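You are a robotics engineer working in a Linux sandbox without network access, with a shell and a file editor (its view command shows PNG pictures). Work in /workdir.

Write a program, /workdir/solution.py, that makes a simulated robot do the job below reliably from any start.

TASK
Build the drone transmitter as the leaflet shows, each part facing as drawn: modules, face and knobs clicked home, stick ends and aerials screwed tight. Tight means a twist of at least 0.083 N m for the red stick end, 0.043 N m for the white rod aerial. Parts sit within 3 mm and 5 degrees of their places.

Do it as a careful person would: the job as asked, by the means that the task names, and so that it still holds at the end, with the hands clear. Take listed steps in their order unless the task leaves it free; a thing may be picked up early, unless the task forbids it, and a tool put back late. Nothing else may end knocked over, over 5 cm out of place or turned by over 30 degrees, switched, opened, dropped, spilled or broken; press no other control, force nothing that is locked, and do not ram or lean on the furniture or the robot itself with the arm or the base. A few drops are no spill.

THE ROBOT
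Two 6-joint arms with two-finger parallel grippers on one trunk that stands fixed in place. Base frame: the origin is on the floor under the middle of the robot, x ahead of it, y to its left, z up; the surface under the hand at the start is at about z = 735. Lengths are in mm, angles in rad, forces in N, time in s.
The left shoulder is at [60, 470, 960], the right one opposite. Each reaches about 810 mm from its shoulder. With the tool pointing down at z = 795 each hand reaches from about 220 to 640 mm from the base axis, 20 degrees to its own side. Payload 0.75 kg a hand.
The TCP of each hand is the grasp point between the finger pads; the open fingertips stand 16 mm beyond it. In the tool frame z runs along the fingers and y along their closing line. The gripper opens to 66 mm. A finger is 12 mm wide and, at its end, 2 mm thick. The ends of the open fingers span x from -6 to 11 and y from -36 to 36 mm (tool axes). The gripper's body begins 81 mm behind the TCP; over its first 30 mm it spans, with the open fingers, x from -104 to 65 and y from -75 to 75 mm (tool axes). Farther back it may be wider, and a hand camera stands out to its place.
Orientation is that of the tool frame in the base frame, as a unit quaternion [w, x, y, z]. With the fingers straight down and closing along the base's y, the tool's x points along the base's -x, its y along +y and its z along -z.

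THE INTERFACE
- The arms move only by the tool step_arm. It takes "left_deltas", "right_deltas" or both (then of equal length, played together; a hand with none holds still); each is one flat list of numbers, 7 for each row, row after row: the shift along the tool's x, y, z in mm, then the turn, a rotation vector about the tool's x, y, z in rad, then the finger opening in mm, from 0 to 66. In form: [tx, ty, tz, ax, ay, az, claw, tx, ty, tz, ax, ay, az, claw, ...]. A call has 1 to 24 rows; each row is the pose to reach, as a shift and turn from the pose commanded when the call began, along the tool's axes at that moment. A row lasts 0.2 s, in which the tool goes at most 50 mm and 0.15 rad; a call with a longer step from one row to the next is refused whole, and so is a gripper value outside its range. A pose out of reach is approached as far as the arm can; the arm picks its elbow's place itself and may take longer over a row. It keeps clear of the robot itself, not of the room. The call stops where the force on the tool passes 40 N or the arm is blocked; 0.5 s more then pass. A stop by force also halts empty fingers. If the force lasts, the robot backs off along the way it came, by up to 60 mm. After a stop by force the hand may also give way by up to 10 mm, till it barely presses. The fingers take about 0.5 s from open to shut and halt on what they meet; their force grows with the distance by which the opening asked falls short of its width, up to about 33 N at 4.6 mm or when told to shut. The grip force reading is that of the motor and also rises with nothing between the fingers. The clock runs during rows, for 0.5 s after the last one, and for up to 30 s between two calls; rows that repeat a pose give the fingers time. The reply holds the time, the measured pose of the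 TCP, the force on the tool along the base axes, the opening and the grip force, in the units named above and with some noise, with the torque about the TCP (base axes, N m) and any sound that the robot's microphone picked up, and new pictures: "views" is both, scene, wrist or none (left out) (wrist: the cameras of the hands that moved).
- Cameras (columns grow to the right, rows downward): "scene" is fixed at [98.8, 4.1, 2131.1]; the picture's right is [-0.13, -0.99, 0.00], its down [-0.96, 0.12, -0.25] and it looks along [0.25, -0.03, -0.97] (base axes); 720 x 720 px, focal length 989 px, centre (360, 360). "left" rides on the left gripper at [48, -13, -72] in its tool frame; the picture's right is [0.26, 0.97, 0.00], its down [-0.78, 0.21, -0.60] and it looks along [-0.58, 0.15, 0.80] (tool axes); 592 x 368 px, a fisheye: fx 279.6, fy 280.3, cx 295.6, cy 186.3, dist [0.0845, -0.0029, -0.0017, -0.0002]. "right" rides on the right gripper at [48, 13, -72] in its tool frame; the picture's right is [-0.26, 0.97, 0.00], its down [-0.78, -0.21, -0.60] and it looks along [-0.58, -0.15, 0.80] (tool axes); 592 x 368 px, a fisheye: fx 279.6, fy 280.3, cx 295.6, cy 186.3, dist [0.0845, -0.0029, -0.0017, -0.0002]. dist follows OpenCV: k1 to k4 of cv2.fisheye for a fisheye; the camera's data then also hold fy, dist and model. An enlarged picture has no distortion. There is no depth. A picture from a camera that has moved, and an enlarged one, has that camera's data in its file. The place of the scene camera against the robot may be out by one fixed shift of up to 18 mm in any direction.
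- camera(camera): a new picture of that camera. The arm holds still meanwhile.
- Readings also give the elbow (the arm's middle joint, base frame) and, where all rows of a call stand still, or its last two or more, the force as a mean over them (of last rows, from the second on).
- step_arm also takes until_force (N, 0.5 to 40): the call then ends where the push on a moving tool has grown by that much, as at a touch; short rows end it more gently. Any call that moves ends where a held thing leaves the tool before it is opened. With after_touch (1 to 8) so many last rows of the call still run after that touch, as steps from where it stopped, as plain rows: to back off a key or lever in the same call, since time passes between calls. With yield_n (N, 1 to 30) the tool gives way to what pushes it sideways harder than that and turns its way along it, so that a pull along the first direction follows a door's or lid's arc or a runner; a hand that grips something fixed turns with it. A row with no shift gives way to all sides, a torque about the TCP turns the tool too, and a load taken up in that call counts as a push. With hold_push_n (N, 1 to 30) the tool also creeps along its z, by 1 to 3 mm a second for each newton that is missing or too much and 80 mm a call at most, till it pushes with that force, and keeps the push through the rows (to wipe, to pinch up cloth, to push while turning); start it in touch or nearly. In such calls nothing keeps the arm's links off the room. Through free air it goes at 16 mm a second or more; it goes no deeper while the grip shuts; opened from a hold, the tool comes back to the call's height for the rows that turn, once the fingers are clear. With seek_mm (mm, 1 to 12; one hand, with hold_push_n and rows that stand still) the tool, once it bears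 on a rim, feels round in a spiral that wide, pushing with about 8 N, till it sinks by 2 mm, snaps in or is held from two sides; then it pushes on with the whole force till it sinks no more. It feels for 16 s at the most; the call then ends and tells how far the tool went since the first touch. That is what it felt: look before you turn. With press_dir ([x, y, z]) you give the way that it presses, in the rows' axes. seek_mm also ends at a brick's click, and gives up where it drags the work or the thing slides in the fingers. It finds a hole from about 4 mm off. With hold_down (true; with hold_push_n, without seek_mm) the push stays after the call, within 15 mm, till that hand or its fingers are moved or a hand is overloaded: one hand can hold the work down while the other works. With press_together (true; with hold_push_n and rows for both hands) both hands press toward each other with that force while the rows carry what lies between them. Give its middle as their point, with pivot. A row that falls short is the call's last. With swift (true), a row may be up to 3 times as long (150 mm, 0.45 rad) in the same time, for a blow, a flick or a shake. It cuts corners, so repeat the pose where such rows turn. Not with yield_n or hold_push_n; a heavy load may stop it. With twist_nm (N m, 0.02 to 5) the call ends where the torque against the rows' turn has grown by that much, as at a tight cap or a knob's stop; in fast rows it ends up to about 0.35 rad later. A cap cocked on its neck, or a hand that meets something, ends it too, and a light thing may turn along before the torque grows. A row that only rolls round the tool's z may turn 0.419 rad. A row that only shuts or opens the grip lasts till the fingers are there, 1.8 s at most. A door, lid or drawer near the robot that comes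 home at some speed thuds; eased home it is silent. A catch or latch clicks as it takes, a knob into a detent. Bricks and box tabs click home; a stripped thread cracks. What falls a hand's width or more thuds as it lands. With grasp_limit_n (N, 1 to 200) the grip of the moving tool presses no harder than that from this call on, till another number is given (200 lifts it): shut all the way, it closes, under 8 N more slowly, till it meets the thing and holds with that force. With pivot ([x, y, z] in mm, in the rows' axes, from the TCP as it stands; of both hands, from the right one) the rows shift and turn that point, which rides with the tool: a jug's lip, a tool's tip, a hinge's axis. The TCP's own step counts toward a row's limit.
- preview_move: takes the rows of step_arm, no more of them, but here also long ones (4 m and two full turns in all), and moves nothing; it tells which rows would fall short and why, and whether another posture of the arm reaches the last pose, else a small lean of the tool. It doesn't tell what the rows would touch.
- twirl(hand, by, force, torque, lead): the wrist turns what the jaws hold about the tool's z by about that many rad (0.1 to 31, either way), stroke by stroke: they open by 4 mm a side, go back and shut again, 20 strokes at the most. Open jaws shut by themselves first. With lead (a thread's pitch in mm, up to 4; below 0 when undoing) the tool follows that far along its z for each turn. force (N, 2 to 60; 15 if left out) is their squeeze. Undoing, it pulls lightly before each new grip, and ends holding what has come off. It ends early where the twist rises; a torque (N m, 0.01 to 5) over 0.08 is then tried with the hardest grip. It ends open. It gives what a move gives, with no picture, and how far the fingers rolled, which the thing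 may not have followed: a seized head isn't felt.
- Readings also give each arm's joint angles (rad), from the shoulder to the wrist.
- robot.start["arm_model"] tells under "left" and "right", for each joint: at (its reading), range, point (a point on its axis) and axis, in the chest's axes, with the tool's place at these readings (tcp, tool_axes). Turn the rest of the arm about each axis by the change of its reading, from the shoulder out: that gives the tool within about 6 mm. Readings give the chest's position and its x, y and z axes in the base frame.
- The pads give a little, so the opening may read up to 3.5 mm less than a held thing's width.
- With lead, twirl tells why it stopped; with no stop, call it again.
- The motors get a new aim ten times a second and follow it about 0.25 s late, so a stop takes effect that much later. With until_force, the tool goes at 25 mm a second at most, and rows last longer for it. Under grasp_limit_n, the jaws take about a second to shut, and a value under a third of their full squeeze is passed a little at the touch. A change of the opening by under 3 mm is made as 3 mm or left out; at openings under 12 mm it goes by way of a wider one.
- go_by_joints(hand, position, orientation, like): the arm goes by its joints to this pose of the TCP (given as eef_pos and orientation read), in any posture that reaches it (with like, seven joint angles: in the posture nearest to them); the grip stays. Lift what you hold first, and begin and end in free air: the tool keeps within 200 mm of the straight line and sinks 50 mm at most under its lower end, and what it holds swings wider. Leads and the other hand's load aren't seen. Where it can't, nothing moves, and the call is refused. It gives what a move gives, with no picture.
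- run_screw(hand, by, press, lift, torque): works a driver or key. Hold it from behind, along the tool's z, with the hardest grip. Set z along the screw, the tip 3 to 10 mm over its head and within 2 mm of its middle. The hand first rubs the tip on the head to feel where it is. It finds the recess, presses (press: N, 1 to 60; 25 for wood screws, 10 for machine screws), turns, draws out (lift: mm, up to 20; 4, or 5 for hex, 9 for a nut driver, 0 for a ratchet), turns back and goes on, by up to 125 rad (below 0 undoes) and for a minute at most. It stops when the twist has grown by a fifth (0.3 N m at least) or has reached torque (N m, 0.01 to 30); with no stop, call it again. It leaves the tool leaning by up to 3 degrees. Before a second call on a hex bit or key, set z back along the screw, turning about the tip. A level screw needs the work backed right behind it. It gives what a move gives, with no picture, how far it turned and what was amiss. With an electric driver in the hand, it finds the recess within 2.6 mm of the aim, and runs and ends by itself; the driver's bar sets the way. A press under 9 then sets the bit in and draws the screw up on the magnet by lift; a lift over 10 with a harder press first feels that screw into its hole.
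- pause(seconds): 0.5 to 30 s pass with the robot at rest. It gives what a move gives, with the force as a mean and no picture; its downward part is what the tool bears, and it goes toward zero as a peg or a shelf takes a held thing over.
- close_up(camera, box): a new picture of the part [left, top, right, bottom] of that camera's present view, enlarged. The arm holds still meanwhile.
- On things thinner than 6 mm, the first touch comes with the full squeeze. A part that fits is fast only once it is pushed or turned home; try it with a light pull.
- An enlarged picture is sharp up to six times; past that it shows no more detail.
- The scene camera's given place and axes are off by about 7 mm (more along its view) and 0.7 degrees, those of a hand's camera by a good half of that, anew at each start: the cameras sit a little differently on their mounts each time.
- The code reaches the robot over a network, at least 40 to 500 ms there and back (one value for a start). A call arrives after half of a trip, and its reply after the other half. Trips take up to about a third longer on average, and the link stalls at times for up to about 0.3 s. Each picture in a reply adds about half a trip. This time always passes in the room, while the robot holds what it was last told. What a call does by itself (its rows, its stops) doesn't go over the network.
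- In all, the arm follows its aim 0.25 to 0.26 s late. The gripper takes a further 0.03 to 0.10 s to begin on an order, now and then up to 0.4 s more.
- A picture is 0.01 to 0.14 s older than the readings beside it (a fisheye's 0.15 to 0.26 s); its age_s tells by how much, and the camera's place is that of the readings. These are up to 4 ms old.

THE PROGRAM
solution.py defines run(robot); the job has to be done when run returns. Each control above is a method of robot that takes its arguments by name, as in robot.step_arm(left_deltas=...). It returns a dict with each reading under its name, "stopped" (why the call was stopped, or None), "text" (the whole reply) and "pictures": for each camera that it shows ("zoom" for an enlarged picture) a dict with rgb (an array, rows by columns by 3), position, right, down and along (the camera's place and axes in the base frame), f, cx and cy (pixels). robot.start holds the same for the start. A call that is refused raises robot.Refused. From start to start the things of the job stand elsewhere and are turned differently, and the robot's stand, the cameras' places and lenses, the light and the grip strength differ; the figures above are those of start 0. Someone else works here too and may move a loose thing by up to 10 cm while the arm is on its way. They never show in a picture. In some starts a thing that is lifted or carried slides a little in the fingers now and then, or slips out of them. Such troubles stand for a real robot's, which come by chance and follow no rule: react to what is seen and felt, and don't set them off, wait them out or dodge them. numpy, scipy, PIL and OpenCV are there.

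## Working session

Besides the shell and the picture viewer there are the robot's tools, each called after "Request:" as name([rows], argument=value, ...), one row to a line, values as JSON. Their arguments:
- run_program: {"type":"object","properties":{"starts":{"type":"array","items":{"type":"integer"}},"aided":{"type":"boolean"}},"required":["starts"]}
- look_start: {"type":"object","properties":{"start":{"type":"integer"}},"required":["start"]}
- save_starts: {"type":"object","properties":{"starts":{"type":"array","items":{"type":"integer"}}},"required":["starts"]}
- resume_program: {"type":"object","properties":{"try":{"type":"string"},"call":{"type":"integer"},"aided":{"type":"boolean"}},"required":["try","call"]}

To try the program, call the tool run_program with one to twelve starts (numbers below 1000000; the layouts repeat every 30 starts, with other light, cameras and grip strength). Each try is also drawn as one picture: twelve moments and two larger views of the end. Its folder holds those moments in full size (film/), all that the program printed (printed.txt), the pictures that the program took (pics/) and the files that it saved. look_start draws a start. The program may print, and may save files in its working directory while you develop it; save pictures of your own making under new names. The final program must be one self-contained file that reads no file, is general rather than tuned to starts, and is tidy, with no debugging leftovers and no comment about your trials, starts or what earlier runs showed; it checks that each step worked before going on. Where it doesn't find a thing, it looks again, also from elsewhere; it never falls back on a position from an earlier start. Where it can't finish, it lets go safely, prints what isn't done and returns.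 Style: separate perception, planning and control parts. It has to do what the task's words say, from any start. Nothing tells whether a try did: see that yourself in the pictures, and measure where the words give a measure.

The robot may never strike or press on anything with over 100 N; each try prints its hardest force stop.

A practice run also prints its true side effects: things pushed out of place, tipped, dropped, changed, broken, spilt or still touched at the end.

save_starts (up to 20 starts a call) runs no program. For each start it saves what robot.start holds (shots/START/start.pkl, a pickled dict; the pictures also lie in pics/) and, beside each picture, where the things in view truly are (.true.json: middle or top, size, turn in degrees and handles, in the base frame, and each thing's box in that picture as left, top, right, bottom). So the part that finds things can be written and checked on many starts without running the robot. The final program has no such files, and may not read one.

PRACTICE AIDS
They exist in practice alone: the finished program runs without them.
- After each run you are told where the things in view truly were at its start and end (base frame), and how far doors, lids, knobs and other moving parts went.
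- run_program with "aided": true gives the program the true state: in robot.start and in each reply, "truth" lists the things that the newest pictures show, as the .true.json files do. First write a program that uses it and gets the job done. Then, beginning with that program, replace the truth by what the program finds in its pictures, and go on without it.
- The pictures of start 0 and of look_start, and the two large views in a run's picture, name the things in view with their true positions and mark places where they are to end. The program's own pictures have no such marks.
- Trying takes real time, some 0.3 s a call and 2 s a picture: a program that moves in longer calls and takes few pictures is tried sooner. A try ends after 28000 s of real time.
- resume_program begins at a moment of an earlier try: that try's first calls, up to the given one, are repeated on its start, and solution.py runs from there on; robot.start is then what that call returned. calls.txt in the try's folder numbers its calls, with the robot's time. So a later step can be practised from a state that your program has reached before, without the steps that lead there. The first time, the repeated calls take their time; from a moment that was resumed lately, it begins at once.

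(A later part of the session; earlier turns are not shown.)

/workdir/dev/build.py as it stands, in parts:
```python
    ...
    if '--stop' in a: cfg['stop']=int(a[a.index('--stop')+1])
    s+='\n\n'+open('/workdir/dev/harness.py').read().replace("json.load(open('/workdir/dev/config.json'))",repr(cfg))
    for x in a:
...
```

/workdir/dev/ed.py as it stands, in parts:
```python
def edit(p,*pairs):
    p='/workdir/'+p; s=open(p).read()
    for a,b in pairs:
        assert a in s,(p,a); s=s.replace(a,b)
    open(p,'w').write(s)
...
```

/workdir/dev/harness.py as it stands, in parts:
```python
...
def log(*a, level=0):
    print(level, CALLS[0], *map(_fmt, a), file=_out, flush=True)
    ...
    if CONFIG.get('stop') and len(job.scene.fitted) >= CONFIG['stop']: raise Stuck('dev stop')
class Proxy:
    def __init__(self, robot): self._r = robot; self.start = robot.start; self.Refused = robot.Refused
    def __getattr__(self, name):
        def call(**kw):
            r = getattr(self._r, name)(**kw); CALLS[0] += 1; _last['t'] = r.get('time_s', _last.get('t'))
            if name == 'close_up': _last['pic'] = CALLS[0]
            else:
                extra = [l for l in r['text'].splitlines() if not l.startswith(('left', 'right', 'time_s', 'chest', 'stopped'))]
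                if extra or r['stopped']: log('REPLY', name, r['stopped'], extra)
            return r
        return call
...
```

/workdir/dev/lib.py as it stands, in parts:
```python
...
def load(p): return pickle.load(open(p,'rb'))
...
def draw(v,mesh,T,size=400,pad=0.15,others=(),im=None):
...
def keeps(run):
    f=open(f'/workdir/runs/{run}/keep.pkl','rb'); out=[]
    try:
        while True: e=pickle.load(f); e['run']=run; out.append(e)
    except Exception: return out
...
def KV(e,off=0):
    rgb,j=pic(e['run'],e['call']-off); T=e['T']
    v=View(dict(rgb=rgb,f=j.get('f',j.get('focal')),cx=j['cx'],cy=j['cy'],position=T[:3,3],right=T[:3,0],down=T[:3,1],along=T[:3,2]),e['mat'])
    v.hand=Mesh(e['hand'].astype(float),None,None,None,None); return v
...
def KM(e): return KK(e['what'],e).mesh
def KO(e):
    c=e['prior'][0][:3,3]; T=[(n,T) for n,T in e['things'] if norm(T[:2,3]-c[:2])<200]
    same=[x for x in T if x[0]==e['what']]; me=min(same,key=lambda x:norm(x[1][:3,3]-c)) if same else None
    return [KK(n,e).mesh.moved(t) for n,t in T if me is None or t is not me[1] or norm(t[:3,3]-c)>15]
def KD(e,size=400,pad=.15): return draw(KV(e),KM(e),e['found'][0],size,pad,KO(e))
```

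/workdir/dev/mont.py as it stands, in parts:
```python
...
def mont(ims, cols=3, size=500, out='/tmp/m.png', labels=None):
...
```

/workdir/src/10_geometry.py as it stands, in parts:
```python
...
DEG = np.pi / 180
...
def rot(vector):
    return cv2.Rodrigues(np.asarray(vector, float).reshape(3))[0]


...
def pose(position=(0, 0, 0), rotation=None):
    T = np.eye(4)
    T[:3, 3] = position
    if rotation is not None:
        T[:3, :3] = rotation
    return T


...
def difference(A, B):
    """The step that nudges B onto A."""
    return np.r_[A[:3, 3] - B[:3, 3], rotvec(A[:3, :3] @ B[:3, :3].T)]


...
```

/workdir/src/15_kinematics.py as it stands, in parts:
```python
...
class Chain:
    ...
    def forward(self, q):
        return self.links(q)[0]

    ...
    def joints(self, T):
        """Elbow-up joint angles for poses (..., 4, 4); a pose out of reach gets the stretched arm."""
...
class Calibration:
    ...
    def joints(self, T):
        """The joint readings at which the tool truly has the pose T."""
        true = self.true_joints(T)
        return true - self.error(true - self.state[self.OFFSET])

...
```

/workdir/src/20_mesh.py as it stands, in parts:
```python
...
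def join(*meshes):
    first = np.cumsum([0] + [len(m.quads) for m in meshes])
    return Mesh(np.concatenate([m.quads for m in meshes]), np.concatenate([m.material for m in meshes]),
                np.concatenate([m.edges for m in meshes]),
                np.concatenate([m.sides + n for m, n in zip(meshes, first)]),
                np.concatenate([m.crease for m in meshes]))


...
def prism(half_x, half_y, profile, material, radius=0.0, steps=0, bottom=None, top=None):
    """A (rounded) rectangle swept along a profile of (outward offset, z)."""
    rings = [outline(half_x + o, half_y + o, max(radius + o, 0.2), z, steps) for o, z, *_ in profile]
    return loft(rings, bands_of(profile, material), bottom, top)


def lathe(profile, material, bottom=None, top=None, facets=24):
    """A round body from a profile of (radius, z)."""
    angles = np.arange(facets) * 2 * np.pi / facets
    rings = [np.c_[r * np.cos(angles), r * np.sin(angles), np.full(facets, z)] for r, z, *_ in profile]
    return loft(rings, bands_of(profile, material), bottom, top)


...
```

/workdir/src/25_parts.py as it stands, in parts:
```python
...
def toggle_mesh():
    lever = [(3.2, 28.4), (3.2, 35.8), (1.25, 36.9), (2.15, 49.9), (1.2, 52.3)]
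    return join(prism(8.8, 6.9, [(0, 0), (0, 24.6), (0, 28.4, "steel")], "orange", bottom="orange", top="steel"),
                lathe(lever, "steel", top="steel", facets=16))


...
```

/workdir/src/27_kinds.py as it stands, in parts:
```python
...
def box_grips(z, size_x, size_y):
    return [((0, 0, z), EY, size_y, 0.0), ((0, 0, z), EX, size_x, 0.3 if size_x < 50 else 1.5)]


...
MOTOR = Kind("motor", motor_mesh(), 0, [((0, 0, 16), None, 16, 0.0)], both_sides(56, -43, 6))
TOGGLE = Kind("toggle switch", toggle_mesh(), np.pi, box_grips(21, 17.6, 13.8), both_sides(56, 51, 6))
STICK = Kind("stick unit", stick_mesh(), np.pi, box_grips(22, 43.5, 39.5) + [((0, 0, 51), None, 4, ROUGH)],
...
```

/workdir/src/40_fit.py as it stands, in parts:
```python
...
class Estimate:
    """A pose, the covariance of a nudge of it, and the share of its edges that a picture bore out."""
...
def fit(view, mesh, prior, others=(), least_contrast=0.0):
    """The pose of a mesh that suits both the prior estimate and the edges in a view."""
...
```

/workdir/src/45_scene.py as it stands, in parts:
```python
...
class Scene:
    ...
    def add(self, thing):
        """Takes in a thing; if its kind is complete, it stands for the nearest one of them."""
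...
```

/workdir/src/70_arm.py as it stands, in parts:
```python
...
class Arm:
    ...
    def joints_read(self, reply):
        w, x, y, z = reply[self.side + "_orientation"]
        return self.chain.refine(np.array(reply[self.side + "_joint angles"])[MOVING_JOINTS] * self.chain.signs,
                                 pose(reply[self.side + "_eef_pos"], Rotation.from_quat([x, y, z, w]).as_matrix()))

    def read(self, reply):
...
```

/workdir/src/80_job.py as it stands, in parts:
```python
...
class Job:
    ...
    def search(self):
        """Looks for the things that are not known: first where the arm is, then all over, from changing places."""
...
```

View /tmp/m.png

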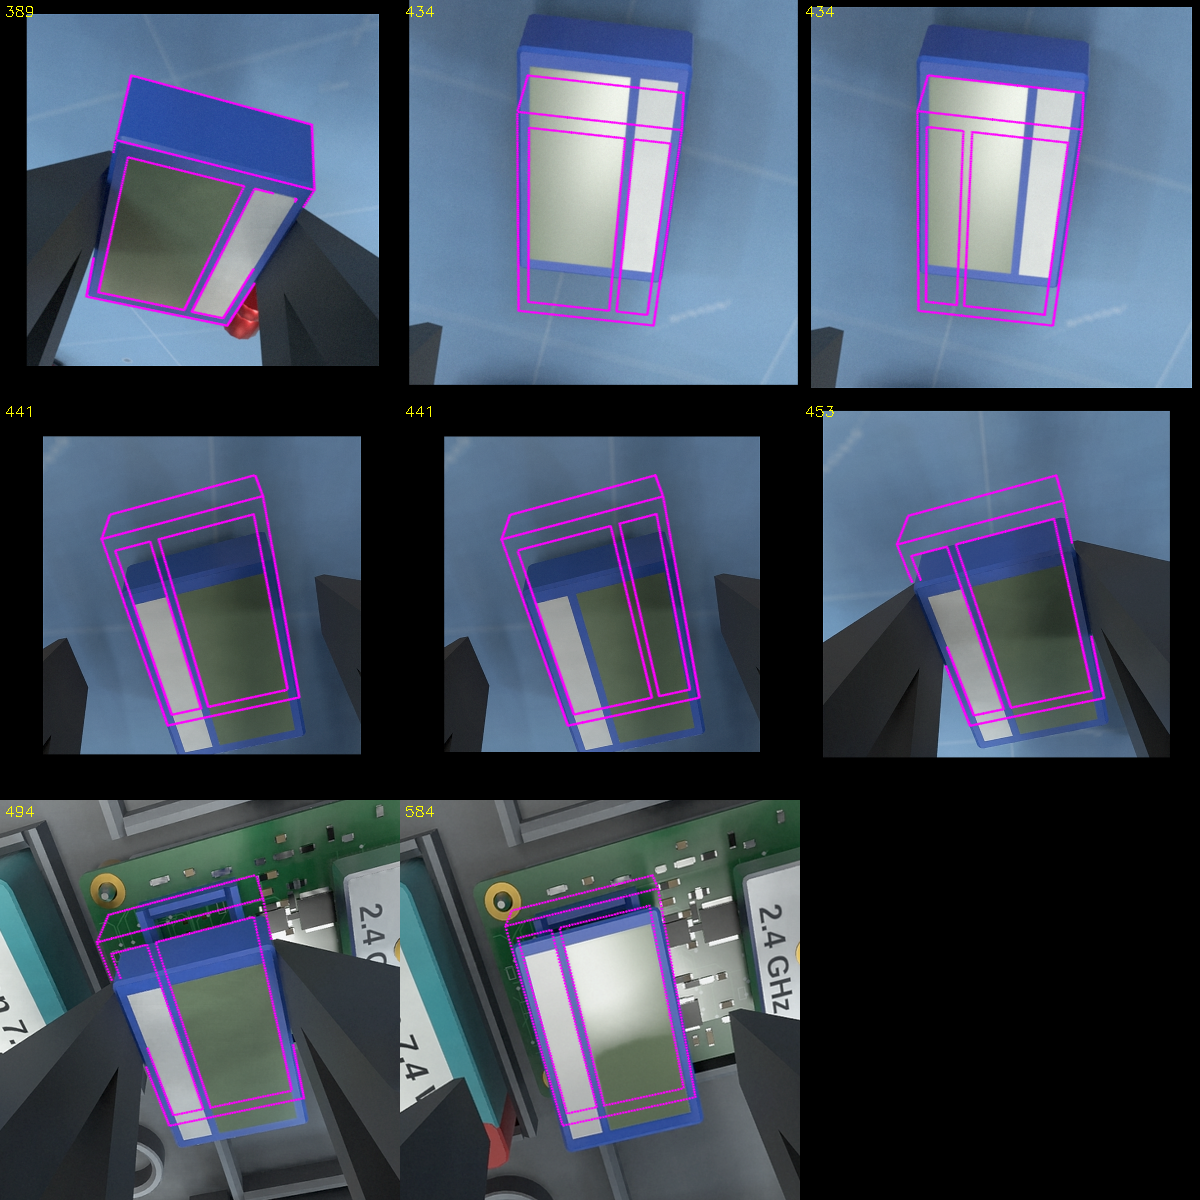

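```bash
cd /workdir && ls runs/031_start6 | head -20 | tr '\n' ' '; sed -n 398,402p runs/031_start6/calls.txt | cut -c1-400; du -sh runs; df -h /workdir | tail -1; nproc; free -g | head -2
```

```text
calls.txt ck_125.pkl ck_179.pkl ck_216.pkl ck_269.pkl ck_312.pkl ck_365.pkl ck_434.pkl ck_584.pkl ck_59.pkl ck_611.pkl ck_632.pkl ck_655.pkl ck_682.pkl ck_713.pkl ck_734.pkl ck_756.pkl ck_778.pkl ck_797.pkl ck_818.pkl 398 475.4 s step_arm
399 476.5 s step_arm
400 477.7 s step_arm
401 478.9 s step_arm
402 480.1 s step_arm
4.4G	runs
/dev/vda        252G  7.4G   74G  10% /
2
               total        used        free      shared  buff/cache   available
Mem:               3           0           3           0           0           3
```

```bash
cd /workdir && W=150 dev/lg 031_start1 2 1434 1475 | head -30; W=150 dev/lg 031_start1 2 0 60 | grep -B7 "holder" | head -30;  W=150 dev/lg 031_start5 2 0 70 | grep -B7 "blob.*holder" | head -30; cat > /tmp/a.py <<'E'
exec(open('/workdir/dev/lib.py').read())
ims=[];L=[]
K=keeps('031_start1')
for e in K:
    if ('aerial' in e['what']) and (e['call']<60 or 1434<e['call']<1450): ims.append(KD(e,300,.3)); L.append('%d %s %.2f'%(e['call'],e['what'][-9:],e['found'][2]))
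ims=ims[:10];L=L[:10]
K=keeps('031_start5')
for e in K:
    if ('aerial' in e['what']) and (e['call']<70): ims.append(KD(e,300,.3)); L.append('s5 %d %s %.2f'%(e['call'],e['what'][-9:],e['found'][2]))
mont(ims[:15],5,300,labels=L[:15])
E
python3 /tmp/a.py
```

```text
1436 CHECKPOINT t 1783 cpu 30
1436 take right aerial [366.5 -428.2 783.6] lean 0 cost 0.3
1439   judge aerial gain -0.59 support 0.06 moved [-2.8 -4.3 -0.1 | 0.1 -0.0 -0.0]
1439   locate aerial False
1439 SETBACK the aerial is not where it was
1446   judge aerial gain 0.81 support 0.26 moved [-2.4 1.9 0.4 | -0.2 0.3 -0.0]
1446 blob [388.7 -443.2 745.0] 407 None
4 mount True [-0.8 4.2 -4.5 | -0.1 0.0 0.0]
7   judge aerial holder gain 1.46 support 0.53 moved [-2.1 -1.8 0.1 | 0.1 -0.0 -0.9]
7   judge holder with 2 aerials gain 0.63 support 0.25 moved [6.0 4.1 -0.2 | 0.1 0.1 -1.1]
7   judge holder with 1 aerials gain 0.50 support 0.15 moved [-0.5 -4.3 0.2 | 0.0 0.0 -1.0]
7   judge holder with 1 aerials gain 0.69 support 0.34 moved [5.7 5.4 -0.6 | 0.2 0.1 -0.4]
7 blob [381.5 -376.3 745.0] 1737 aerial holder [373.2 -391.3 740.1] 59.05
8 blob [631.6 -122.4 745.0] 2309 battery [627.8 -122.8 746.5] 41.18
9   judge holder with 2 aerials gain 0.38 support 0.24 moved [1.9 -3.9 -0.2 | 0.0 0.1 -5.5]
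9   judge holder with 1 aerials gain 0.40 support 0.44 moved [-2.7 -1.5 -0.3 | 0.1 0.0 9.5]
9   judge holder with 1 aerials gain 0.36 support 0.18 moved [2.1 -1.6 -0.1 | 0.0 0.1 -5.5]
9   judge holder with 2 aerials gain 0.52 support 0.14 moved [4.0 -2.9 -0.1 | 0.0 -0.1 0.6]
9   judge aerial holder gain 1.26 support 0.60 moved [1.0 -8.9 -0.3 | -0.0 0.0 9.5]
9   judge aerial holder gain 0.43 support 0.03 moved [0.8 -1.5 0.1 | -0.0 -0.0 -2.3]
9 blob [384.1 -361.4 745.0] 1185 aerial holder [381.7 -382.7 739.7] 84.51
```

View /tmp/m.png

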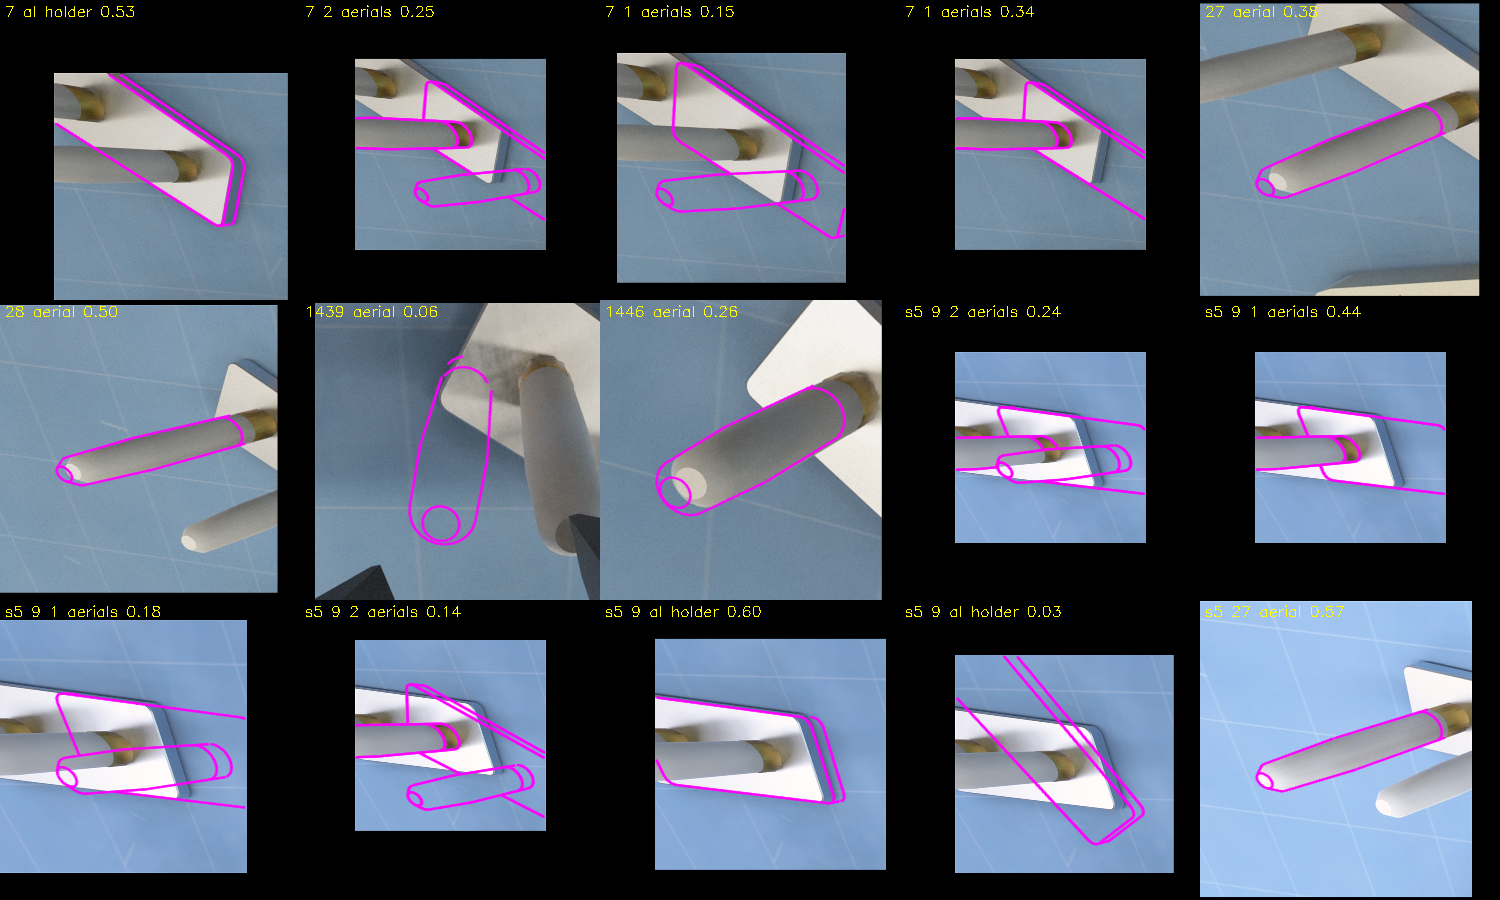

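```bash
cd /workdir && cat > /tmp/a.py <<'E'
exec(open('/workdir/dev/lib.py').read())
from collections import defaultdict
S=defaultdict(list); ims=[]
for s in range(1,9):
    K=keeps('031_start%d'%s); best={}
    for e in K:
        k=(e['call'],e['tag'])
        if k not in best or e['found'][2]>best[k]['found'][2]: best[k]=e
    for (c,tag),e in best.items(): S[tag,e['what']].append(e['found'][2])
    for e in K:
        if e['what']=='toggle switch' and e['tag']=='inspect' and len(ims)<2 and s in (2,8): ims.append(KD(e,480,.25))
    if s==5:
        for e in K:
            if e['what']=='toggle switch' and e['tag'] in('load','judge') and e['call']>100 and len(ims)<6 and e['found'][2]>.4 and (e['tag']=='load')==(len(ims)>3): ims.append(KD(e,480,.1))
for k in sorted(S): print(k,len(S[k]),np.percentile(S[k],[0,5,25,50]))
mont(ims,3,480)
E
python3 /tmp/a.py
```

```text
('base', 'base') 289 [0.4  0.51 0.62 0.67]
('inspect', 'aerial') 2 [0.5  0.5  0.51 0.51]
('inspect', 'battery') 7 [0.73 0.74 0.75 0.76]
('inspect', 'board') 7 [0.63 0.64 0.66 0.69]
('inspect', 'display module') 7 [0.44 0.5  0.66 0.69]
('inspect', 'face') 2 [0.67 0.67 0.67 0.68]
('inspect', 'knob') 4 [0.66 0.67 0.72 0.75]
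('inspect', 'motor') 12 [0.53 0.55 0.6  0.63]
('inspect', 'radio module') 7 [0.66 0.67 0.71 0.74]
('inspect', 'stick end') 4 [0.45 0.45 0.46 0.47]
('inspect', 'stick unit') 4 [0.67 0.68 0.71 0.73]
('inspect', 'toggle switch') 10 [0.51 0.51 0.57 0.65]
('judge', 'aerial') 16 [0.06 0.18 0.28 0.46]
('judge', 'aerial holder') 4 [0.33 0.36 0.47 0.52]
('judge', 'base') 8 [0.72 0.73 0.76 0.76]
('judge', 'battery') 38 [0.24 0.51 0.62 0.66]
('judge', 'board') 45 [0.62 0.66 0.68 0.7 ]
('judge', 'display module') 43 [0.   0.37 0.64 0.67]
('judge', 'face') 15 [0.67 0.7  0.74 0.77]
('judge', 'holder with 1 aerials') 1 [0.18 0.18 0.18 0.18]
('judge', 'holder with 2 aerials') 5 [0.58 0.58 0.58 0.58]
('judge', 'knob') 43 [0.15 0.59 0.64 0.66]
('judge', 'motor') 70 [0.1  0.45 0.54 0.59]
('judge', 'radio module') 52 [0.02 0.44 0.53 0.58]
('judge', 'stick end') 55 [0.04 0.45 0.49 0.52]
('judge', 'stick unit') 36 [0.54 0.55 0.61 0.68]
('judge', 'toggle switch') 62 [0.28 0.39 0.5  0.54]
('load', 'aerial') 7 [0.35 0.36 0.39 0.42]
('load', 'battery') 26 [0.49 0.5  0.56 0.61]
('load', 'board') 32 [0.55 0.62 0.66 0.68]
('load', 'display module') 35 [0.35 0.42 0.54 0.67]
('load', 'face') 9 [0.66 0.66 0.67 0.68]
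('load', 'knob') 23 [0.57 0.59 0.65 0.69]
('load', 'motor') 53 [0.48 0.53 0.63 0.65]
('load', 'radio module') 35 [0.31 0.36 0.47 0.65]
('load', 'stick end') 30 [0.51 0.54 0.57 0.59]
('load', 'stick unit') 20 [0.54 0.54 0.59 0.64]
('load', 'toggle switch') 39 [0.46 0.5  0.57 0.59]
```

View /tmp/m.png

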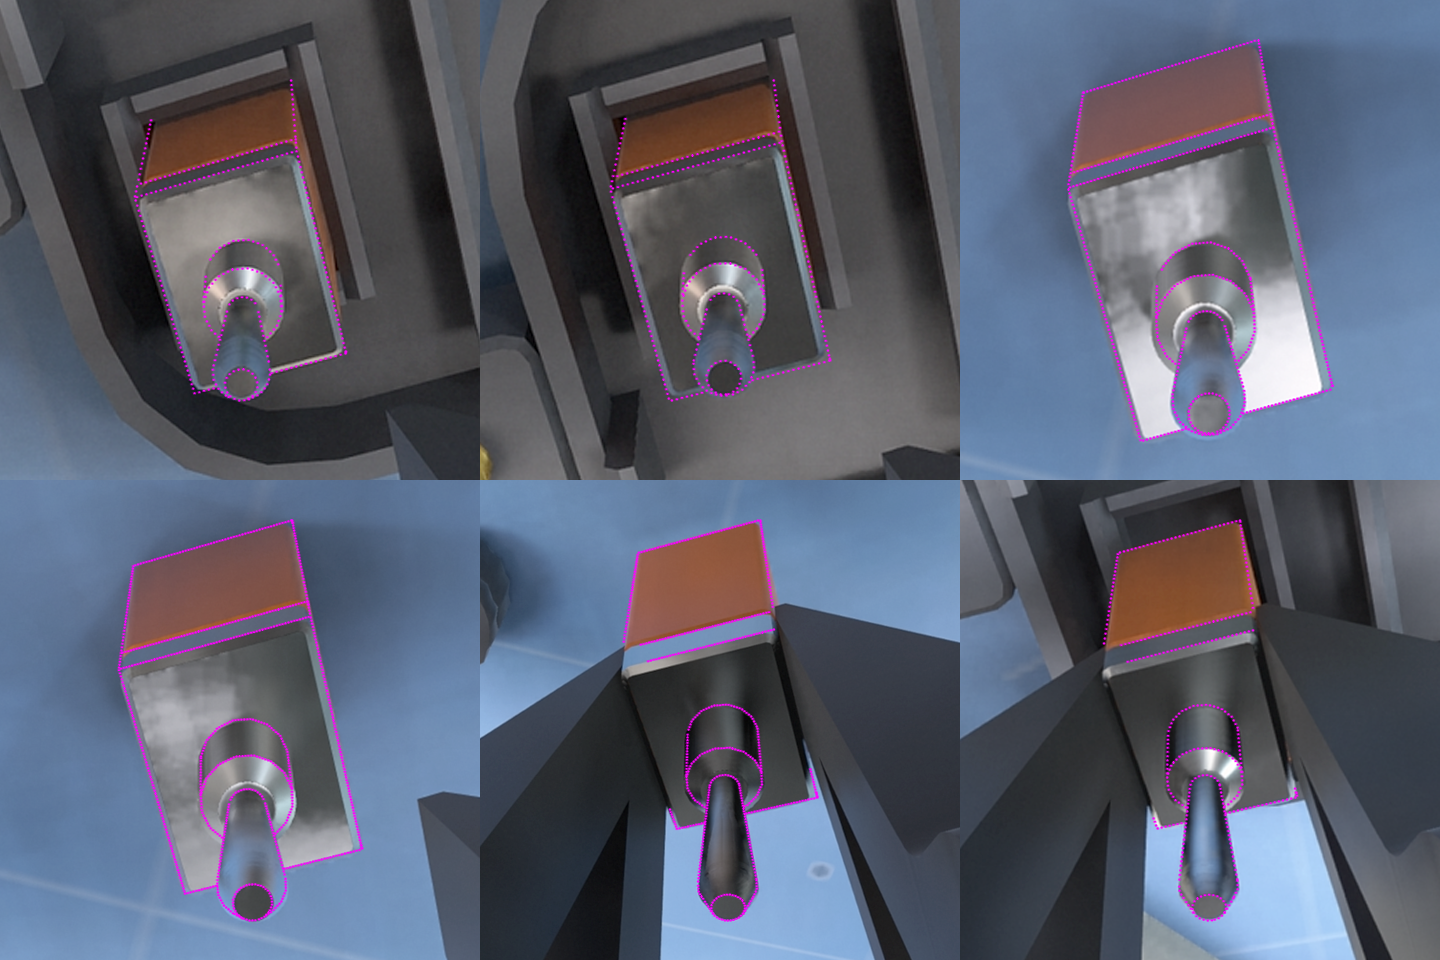

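```bash
cd /workdir && python3 - <<'E'
import json,glob
seen=set()
for t in json.load(open(glob.glob('/workdir/shots/0/pics/*scene.true.json')[0]))['things']:
    if t['name'][:6] in seen: continue
    seen.add(t['name'][:6]); print({k:v for k,v in t.items() if k in('name','size','centre')})
E
cat dev/shapefit.py | head -60
```

```text
{'name': 'grey transmitter base', 'centre': [562.0, -70.0, 749.0], 'size': [170.0, 161.0, 28.0]}
{'name': 'green transmitter board', 'centre': [471.0, 98.0, 743.0], 'size': [46.0, 76.0, 16.0]}
{'name': 'teal transmitter battery', 'centre': [395.0, -94.0, 747.0], 'size': [58.0, 30.0, 24.0]}
{'name': 'control stick unit', 'centre': [667.0, 308.0, 762.0], 'size': [44.0, 40.0, 54.0]}
{'name': 'orange toggle switch unit', 'centre': [545.0, 272.0, 761.0], 'size': [18.0, 14.0, 52.0]}
{'name': 'silver vibration motor', 'centre': [381.0, 133.0, 748.0], 'size': [16.0, 16.0, 26.0]}
{'name': 'blue display module', 'centre': [386.0, 292.0, 744.0], 'size': [38.0, 26.0, 19.0]}
{'name': 'cream transmitter face', 'centre': [690.0, -339.0, 751.0], 'size': [170.0, 140.0, 33.0]}
{'name': 'red stick end', 'centre': [371.0, -212.0, 741.0], 'size': [13.0, 13.0, 18.0]}
{'name': 'yellow-topped knob', 'centre': [488.0, -314.0, 742.0], 'size': [18.0, 18.0, 15.0]}
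{'name': 'white rod aerial', 'centre': [366.0, -319.0, 793.0], 'size': [14.0, 14.0, 96.0]}
import sys,re,pickle,time,json
for f in ('00_head','10_geometry','20_mesh','30_view','40_fit'): exec(open(f'/workdir/src/{f}.py').read())
sys.path.insert(0,'/workdir/dev'); from mont import mont
np.set_printoptions(precision=2,suppress=True,linewidth=200)
SRC=open('/workdir/dev/shapes_t.py').read()
def get(name):
    m=re.search(r'def %s_mesh\(\):.*?(?=\n\n\n|\Z)'%name,SRC,re.S); body=m.group(0)
    vals=np.array([float(x) for x in re.findall(r'~(-?[\d.]*\d)',body)]); k=iter(range(999))
    code=re.sub(r'~(-?[\d.]*\d)',lambda m:'P[%d]'%next(k),body).replace('_mesh()','_mesh(P)')
    exec(SRC[:SRC.index('def base_mesh')],globals()); exec(code,globals())
    return globals()[name+'_mesh'],vals,body
def put(name,vals):
    global SRC
    _,_,body=get(name); k=iter(vals)
    new=re.sub(r'~(-?[\d.]*\d)',lambda m:'~%.2f'%next(k),body); SRC=SRC.replace(body,new); open('/workdir/dev/shapes_t.py','w').write(SRC); return new
TN=dict(base='base',face='face',battery='battery',board='board',display='display',radio='radio',motor='motor',toggle='toggle',stick='stick unit',knob='knob',cap='stick end',aerial='aerial')
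def truth_pose(name,t):
    c=np.array(t['centre']); T=flat_pose(c[0],c[1],735,t['yaw']*DEG)
    if name=='base': T=T@pose((0,-10.5,0))
    if name=='aerial': T[2,3]=745
    if name=='cap': T=T@pose((0,0,6.5),rot(-EY*np.pi/2))@pose((0,0,-9))
    return T
def draw(v,mesh,T,o=None,size=400,pad=0.1):
    o=o or Outline(v,mesh,T,count=1500)
    px=o.project(T)[0]; lo,hi=px.min(0),px.max(0); c=(lo+hi)/2; r=(hi-lo).max()*(0.5+pad); s=size/2/r
    im=cv2.warpAffine(v.rgb,np.array([[s,0,size/2-s*c[0]],[0,s,size/2-s*c[1]]]),(size,size),flags=cv2.INTER_CUBIC)
    im=(255*(im/255.)**0.8).astype(np.uint8)
    for p in (px-c)*s+size/2: cv2.circle(im,(int(p[0]*16),int(p[1]*16)),12,(255,0,255),-1,cv2.LINE_AA,4)
    return im
def align(v,mesh,T,mm=30):
    # exhaustive image shift on oriented edges, then turn the camera to suit
    o=Outline(v,mesh,T,count=200); px,n,loc=o.project(T); R=int(mm*v.f/loc[:,2].mean()); k=max(1,R//40)
    t=cv2.GaussianBlur(v.tone,(0,0),k*0.8); gx=cv2.Sobel(t,-1,1,0)*k/4; gy=cv2.Sobel(t,-1,0,1)*k/4
    d=np.arange(-R,R+1,k); S=0
    for p,nn,c in zip(px,n,o.contrast):
        ix=np.clip(int(p[0])+d,0,v.size[0]-1); iy=np.clip(int(p[1])+d,0,v.size[1]-1)
        X,Y=gx[np.ix_(iy,ix)],gy[np.ix_(iy,ix)]; g=X*nn[0]+Y*nn[1]; h=Y*nn[0]-X*nn[1]; m=norm(g)
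        S=S+(m/(m+norm(h)*2+0.1))*(0.6+0.4*(g@unit(c))/(m+1e-6))
    j,i=np.unravel_index(S.argmax(),S.shape); c=px.mean(0)
    a,b=unit(v.rays(np.array([c,c+[d[i],d[j]]]))); v.T=v.T@pose(rotation=rot(turn_between(b,a)))
def views_of(name,mesh):
    D=pickle.load(open('/workdir/dev/close.pkl','rb')); groups={}
    for d in D:
        if TN[name] in d['truth']['name'] and not(name=='stick'):
            v=View(d['zoom']); v.T=d['T']; v.scene=False
            groups.setdefault(d['start'],[truth_pose(name,d['truth']),[]])[1].append(v)
    G=[]
    for T,vs in groups.values():
        sh=[]
        for v in vs:
            T0=v.T; align(v,mesh,T,9); p=v.project(T[None,:3,3]); v.T=T0; sh.append(v.on_plane(p,T[2,3])[0]-T[:3,3])
        G.append([shifted(T,np.median(sh,0)),vs])
    for s in (2,3,10,11):
        for e in pickle.load(open(f'/workdir/runs/004_start{s}/log.pkl','rb')):
            if e['kind']=='pic' and TN[name] in e['tag']['name']:
                v=View(e['pic']); v.scene=True; T=truth_pose(name,e['tag']); align(v,mesh,T); G.append([T,[v]])
    return G
def bundle(name,G,fn,P,free=True,sched=(1.2,0.8,0.6,0.4,0.3,0.25,0.2,0.2,0.15,0.15),prior=1.0):
    P=P.copy(); P0=P.copy(); n=len(P)
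    for it,mm in enumerate(sched):
```

```bash
cd /workdir && cat > /tmp/a.py <<'E'
exec(open('/workdir/dev/lib.py').read())
E=[e for s in range(1,9) for e in keeps('031_start%d'%s) if e['what']=='toggle switch' and e['found'][2]>.42]
I=[e for e in E if e['tag']=='inspect']; J=[e for e in E if e['tag']=='load'][::3]
VI=[(KV(e),Estimate(*e['prior']),KO(e)) for e in I+J]
def tm(hx,hy,z1,z2,ch,top=52.3):
    lever = [(3.2, z2), (3.2, 35.8), (1.25, 36.9), (2.15, top-2.4), (1.2, top)]
    pr=[(0, 0), (0, z1), (0, z2-ch, "steel")]+([(-ch,z2)] if ch else [])
    return join(prism(hx, hy, pr, "orange", bottom="orange", top="steel"),lathe(lever, "steel", top="steel", facets=16))
for P in [(8.8,6.9,24.6,28.4,0),(9,7,24.6,28.4,0),(9,7,24.8,29,.7),(9,7,25,29,.6,52),(9,7,25,28.6,.6,52),(9,7,25,29.5,.7,52.3),(9,7,24.3,28.5,.7,52)]:
    m=tm(*P); F=[fit(v,m,p,o) for v,p,o in VI]; D=np.array([difference(f.T,p.T) for f,(v,p,o) in zip(F,VI)]); S=np.array([f.support for f in F]); n=len(I)
    print(P,'z',D[:n,2].round(1),'sup %.3f %.3f'%(S[:n].mean(),S[n:].mean()))
E
python3 /tmp/a.py
```

```text
(8.8, 6.9, 24.6, 28.4, 0) z [2.1 1.9 3.9 4.9 4.1 4.4 3.6 0.9 1.  4.1] sup 0.623 0.602
(9, 7, 24.6, 28.4, 0) z [ 0.2  0.2  1.6  2.8  1.7  2.1  1.6 -1.7 -1.6  1.8] sup 0.604 0.576
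(9, 7, 24.8, 29, 0.7) z [2.1 1.3 1.9 2.3 1.9 2.3 2.4 2.7 3.2 3. ] sup 0.598 0.584
(9, 7, 25, 29, 0.6, 52) z [1.1 2.5 1.5 1.7 1.7 1.9 1.7 1.6 2.  2.5] sup 0.600 0.563
(9, 7, 25, 28.6, 0.6, 52) z [1.6 2.8 1.8 2.1 2.1 2.3 2.  2.  2.3 2.9] sup 0.593 0.537
(9, 7, 25, 29.5, 0.7, 52.3) z [1.7 3.  1.5 2.  1.5 2.  2.1 2.3 2.8 2.7] sup 0.607 0.577
(9, 7, 24.3, 28.5, 0.7, 52) z [2.6 1.9 2.3 2.7 2.3 2.4 2.8 3.1 3.5 3.2] sup 0.583 0.561
```

```bash
cd /workdir && python3 - <<'E'
import re,glob
for run in sorted(glob.glob('runs/031_*'))+sorted(glob.glob('runs/025_*')):
    out=[];last=''
    for l in open(run+'/log.txt'):
        w=l.split()
        if len(w)>3 and w[2]=='take': name=w[4]; first=True
        m=re.search(r'load support (\S+) \[(.*) \| (.*)\]',l)
        if m:
            d=[float(x) for x in (m[2]+' '+m[3]).split()]
            if max(map(abs,d[:3]))>(2.2 if first else 1.2) or max(map(abs,d[3:]))>2.5: out.append('%s %s%s s%s [%s|%s]'%(w[1],name,'*'*first,m[1],m[2],m[3]))
            first=False
    print(run[5:],'; '.join(out))
E
cat runs/031_start7/printed.txt | head; ls runs/031_start7 | grep -v ck_ | tr '\n' ' '; W=150 dev/lg 031_start7 1 305 345 | grep -v press
```

```text
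031_start1 326 radio s0.66 [-0.6 -0.1 1.8|-0.1 -0.1 0.2]
031_start2 539 radio* s0.38 [0.0 0.4 -2.6|-0.3 -1.2 -0.3]; 734 motor* s0.73 [-2.3 0.2 0.2|-0.5 -1.4 0.1]
031_start3 
031_start4 280 board s0.66 [-2.8 -0.1 4.1|0.3 -2.5 -0.0]; 425 radio* s0.46 [0.8 0.2 -2.7|-0.1 -2.0 0.4]; 434 radio s0.75 [-0.4 -0.0 1.4|0.3 -0.0 0.0]; 451 radio s0.75 [-0.1 -0.0 1.3|0.1 -0.2 -0.3]; 620 motor* s0.64 [-2.3 0.1 1.1|-0.0 -1.3 0.0]
031_start5 117 radio s0.37 [0.5 0.1 -1.9|-0.0 -0.6 -0.1]; 316 board s0.72 [1.1 0.0 1.8|-0.1 2.6 0.1]; 428 radio s0.65 [-0.4 -0.1 1.6|-0.0 0.2 0.4]
031_start6 
031_start7 774 toggle s0.60 [0.8 -0.6 -2.5|0.1 -0.6 0.1]; 1842 aerial* s0.45 [-1.6 -0.7 2.9|0.7 -1.3 -0.0]
031_start8 152 board s0.72 [0.7 0.0 4.1|0.0 0.4 0.1]; 200 board s0.55 [1.1 -0.0 3.0|0.6 0.7 0.7]; 290 radio s0.72 [-0.7 -0.5 1.7|-0.8 -0.4 0.2]; 742 toggle s0.68 [0.3 0.1 1.6|-0.1 0.7 -0.1]
025_start0 343 radio* s0.57 [-2.7 0.0 0.5|0.4 -1.3 -0.6]; 726 toggle* s0.48 [-0.4 0.7 -2.7|-0.1 -2.7 -0.5]; 885 stick s0.60 [1.2 -0.2 1.9|0.4 0.8 -0.4]; 1085 face* s0.50 [-2.4 -0.3 6.6|-0.4 -0.3 1.2]; 1095 face s0.76 [-0.2 0.1 1.9|0.4 1.3 -0.3]
025_start2 
025_start3 200 stick* s0.62 [2.0 0.3 -2.7|0.0 3.0 0.0]; 205 stick s0.53 [-0.9 -0.2 1.6|-0.1 -1.7 -0.1]
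025_start4 
built
calls.txt film film.png keep.pkl log.txt pics printed.txt solution.py 305 take right board [364.6 -17.8 741.8] lean 0 cost 2.0
308   locate board [-0.3 -0.0 0.2 | -0.0 0.0 0.0]
311   locate board [0.4 0.6 2.0 | 0.1 0.0 0.0]
323   at grip [-0.5 -1.4 -2.5 | -0.1 0.3 -0.5]
324   gap 0.0 of 18.0 [-1.2 -2.4 -4.0 | -0.4 0.5 -0.4]
327 SETBACK the board was not gripped well
329 CHECKPOINT t 364 cpu 10
329 take right board [364.7 -17.3 744.0] lean 0 cost 2.4
332   locate board [0.7 -0.1 -1.7 | -0.0 -0.0 -0.6]
335   locate board [-0.3 -0.2 0.7 | -0.0 0.0 0.1]
343   at grip [0.2 -0.0 -0.7 | 0.3 -0.1 -0.2]
344   gap 18.5 of 20.0 [0.1 -0.1 -1.1 | 0.3 -0.1 -0.2]
```

```bash
cd /workdir && cat dev/ed.py && cat > /tmp/e.py <<'E'
exec(open('/workdir/dev/ed.py').read())
edit('src/25_parts.py',
('''    lever = [(3.2, 28.4), (3.2, 35.8), (1.25, 36.9), (2.15, 49.9), (1.2, 52.3)]
    return join(prism(8.8, 6.9, [(0, 0), (0, 24.6), (0, 28.4, "steel")], "orange", bottom="orange", top="steel"),
                lathe(lever, "steel", top="steel", facets=16))''',
'''    body = [(0, 0), (0, 25), (0, 28.8, "steel"), (-0.7, 29.5)]
    lever = [(3.2, 29.5), (3.2, 35.8), (1.25, 36.9), (2.15, 49.9), (1.2, 52.3)]
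    return join(prism(9, 7, body, "orange", bottom="orange", top="steel"), lathe(lever, "steel", top="steel", facets=16))'''))
edit('src/27_kinds.py',('box_grips(21, 17.6, 13.8)','box_grips(21, 18, 14)'))
edit('dev/harness.py',
('''            if name == 'close_up': _last['pic'] = CALLS[0]
''','''            if name == 'step_arm': _joints(kw, r)
            if name == 'close_up': _last['pic'] = CALLS[0]
'''),
('''if not l.startswith(('left', 'right', 'time_s', 'chest', 'stopped'))]''','''if not l.startswith(('left', 'right', 'time_s', 'chest', 'stopped', 'stops so far'))]'''),
('''class Proxy:''','''_cmd = {}; _jf = open('joints.pkl', 'wb')
def _joints(kw, r):
    for w in _last['job'].workers:
        rows = kw.get(w.side + '_deltas')
        if rows:
            rows = np.reshape(rows, (-1, 7)); q = w.joints_read(r); C = _cmd.get(w.side, w.chain.forward(w.q))
            way = [w.chain.joints(C @ pose(x[:3], rot(x[3:6]))) for x in rows]
            _cmd[w.side] = w.chain.forward(q if r['stopped'] else way[-1])
            pickle.dump(dict(call=CALLS[0], side=w.side, before=w.chain.joints(C), way=np.array(way), q0=w.q, q=q, load=w.load and w.load.kind.name, stopped=r['stopped'],
                             lever=w.chain.load(q), force=r[w.side + '_contact_force'], by=[f.name for f in traceback.extract_stack()[-7:-2]]), _jf); _jf.flush()
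class Proxy:'''))
E
python3 /tmp/e.py
cat > /tmp/a.py <<'E'
exec(open('/workdir/dev/lib.py').read())
K=keeps('031_start6')
for e in K:
    if e['what']=='display module' and e['call'] in (434,438,441,453,494,584):
        v,m,o=KV(e),KM(e),KO(e); p=Estimate(*e['prior'])
        out=[]
        for k in (1,3,4):
            t=time.time(); f=fit(v,m,Estimate(p.T,p.cov*k*k),o); out.append('%.2f %s %.2fs'%(f.support,difference(f.T,p.T)[:3].round(1),time.time()-t))
        print(e['call'],e['tag'],*out,sep=' | ')
E
python3 /tmp/a.py
```

```text
def edit(p,*pairs):
    p='/workdir/'+p; s=open(p).read()
    for a,b in pairs:
        assert a in s,(p,a); s=s.replace(a,b)
    open(p,'w').write(s)
def between(p,a,b,new):
    p='/workdir/'+p; s=open(p).read(); i=s.index(a); j=s.index(b,i) if b else len(s); open(p,'w').write(s[:i]+new+s[j:])
434 | judge | 0.34 [-1.  -0.2 -0.3] 0.03s | 0.66 [-2.7  9.  -0.4] 0.03s | 0.66 [-2.7  9.  -0.4] 0.04s
434 | judge | 0.24 [-1.2  1.9  1. ] 0.02s | 0.45 [-2.5  9.  -0.4] 0.03s | 0.46 [-2.5  8.9 -0.5] 0.04s
438 | judge | 0.37 [ 0.1  0.4 -0. ] 0.03s | 0.71 [-1.6  9.8 -0.2] 0.04s | 0.71 [-1.6  9.8 -0.2] 0.04s
438 | judge | 0.23 [0.1 0.7 1.4] 0.03s | 0.46 [-1.4  9.4  0.8] 0.04s | 0.48 [-1.4 10.  -0.8] 0.04s
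441 | judge | 0.37 [-0.1 -0.3  0.3] 0.03s | 0.70 [-1.7  9.1  0.3] 0.03s | 0.71 [-1.7  9.1  0.3] 0.03s
441 | judge | 0.21 [-0.  -0.5  1.3] 0.02s | 0.43 [-1.5  9.4 -0.2] 0.03s | 0.34 [-8.8  7.5  0.6] 0.03s
453 | load | 0.35 [-0.3  2.2  0.3] 0.02s | 0.72 [-1.5  8.7  0.2] 0.03s | 0.72 [-1.5  8.7  0.2] 0.03s
494 | load | 0.43 [-0.1 -0.1 -0.1] 0.01s | 0.48 [-0.3 -1.3  0.2] 0.02s | 0.53 [0.4 6.1 0.1] 0.02s
584 | inspect | 0.44 [0.9 1.4 2.1] 0.01s | 0.54 [0.5 4.9 7.1] 0.03s | 0.53 [ 0.3  1.7 12.1] 0.03s
```

```bash
cd /workdir && cat > /tmp/a.py <<'E'
exec(open('/workdir/dev/lib.py').read())
ims=[];L=[];n=0
for s in (1,2,4,5,7,8):
    K=keeps('031_start%d'%s); best={}
    for e in K:
        k=(e['call'],e['tag'])
        if k not in best or e['found'][2]>best[k]['found'][2]: best[k]=e
    for e in best.values():
        if e['call']<60: continue
        v,m,o=KV(e),KM(e),KO(e); p=Estimate(*e['prior']); n+=1
        a=fit(v,m,p,o); b=fit(v,m,Estimate(p.T,p.cov*3.5**2),o); c=fit(v,m,Estimate(b.T,p.cov),o)
        if b.support>a.support+0.06:
            print(s,e['call'],e['tag'],e['what'],'%.2f %.2f %.2f'%(a.support,b.support,c.support),difference(b.T,a.T)[:3].round(1),(difference(b.T,a.T)[3:]/DEG).round(1))
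            ims+=[draw(v,m,a.T,250,.2,o),draw(v,m,b.T,250,.2,o)]; L+=['%d %d'%(s,e['call']),'wide']
print(n); pickle.dump((ims,L),open('/tmp/ims.pkl','wb'))
E
time python3 /tmp/a.py
```

```text
1 1439 judge aerial 0.06 0.36 0.36 [-0.7 21.6  2.8] [ 0.5 -0.8 -0. ]
1 1446 judge aerial 0.26 0.68 0.69 [-4.8  6.3  5.7] [ 0.7  0.1 -0. ]
2 312 judge battery 0.66 0.73 0.73 [-0.2  0.7 -0.3] [1.8 0.7 0.1]
2 481 judge radio module 0.59 0.65 0.63 [-0.2 -0.1 -0.1] [-0.3  0.4 -0.2]
2 520 judge radio module 0.63 0.69 0.70 [ 0.3 -1.  -0.9] [-0.9  0.4 -0.1]
4 171 judge battery 0.59 0.67 0.67 [-0.1  0.6  1.2] [-0.3  0.5  0.2]
4 405 judge radio module 0.45 0.52 0.52 [0.2 0.1 0.2] [-0.3  0.4 -0. ]
4 410 judge radio module 0.57 0.68 0.68 [ 0.2 -0.  -0.9] [-1.2  1.1 -0. ]
4 677 base base 0.43 0.51 0.52 [ 0.  -0.4 -0.6] [-0.6  0.1 -0.1]
5 103 judge radio module 0.56 0.63 0.63 [-0.4  0.3  0.6] [ 0.6  1.  -0.1]
5 814 judge aerial 0.28 0.79 0.80 [-4.   0.3  7.5] [ 0.3  0.2 -0. ]
7 427 judge radio module 0.52 0.61 0.61 [-0.5 -0.4  0.7] [-0.9  0.7 -0. ]
7 1614 inspect stick end 0.47 0.55 0.53 [ 3.  -0.2  9.8] [-5.3  1.2  0. ]
8 200 load board 0.55 0.69 0.68 [-0.1 -0.5 -0.8] [-1.  -0.6  0.4]
870
real	1m25.662s
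user	1m16.853s
sys	0m1.636s
```

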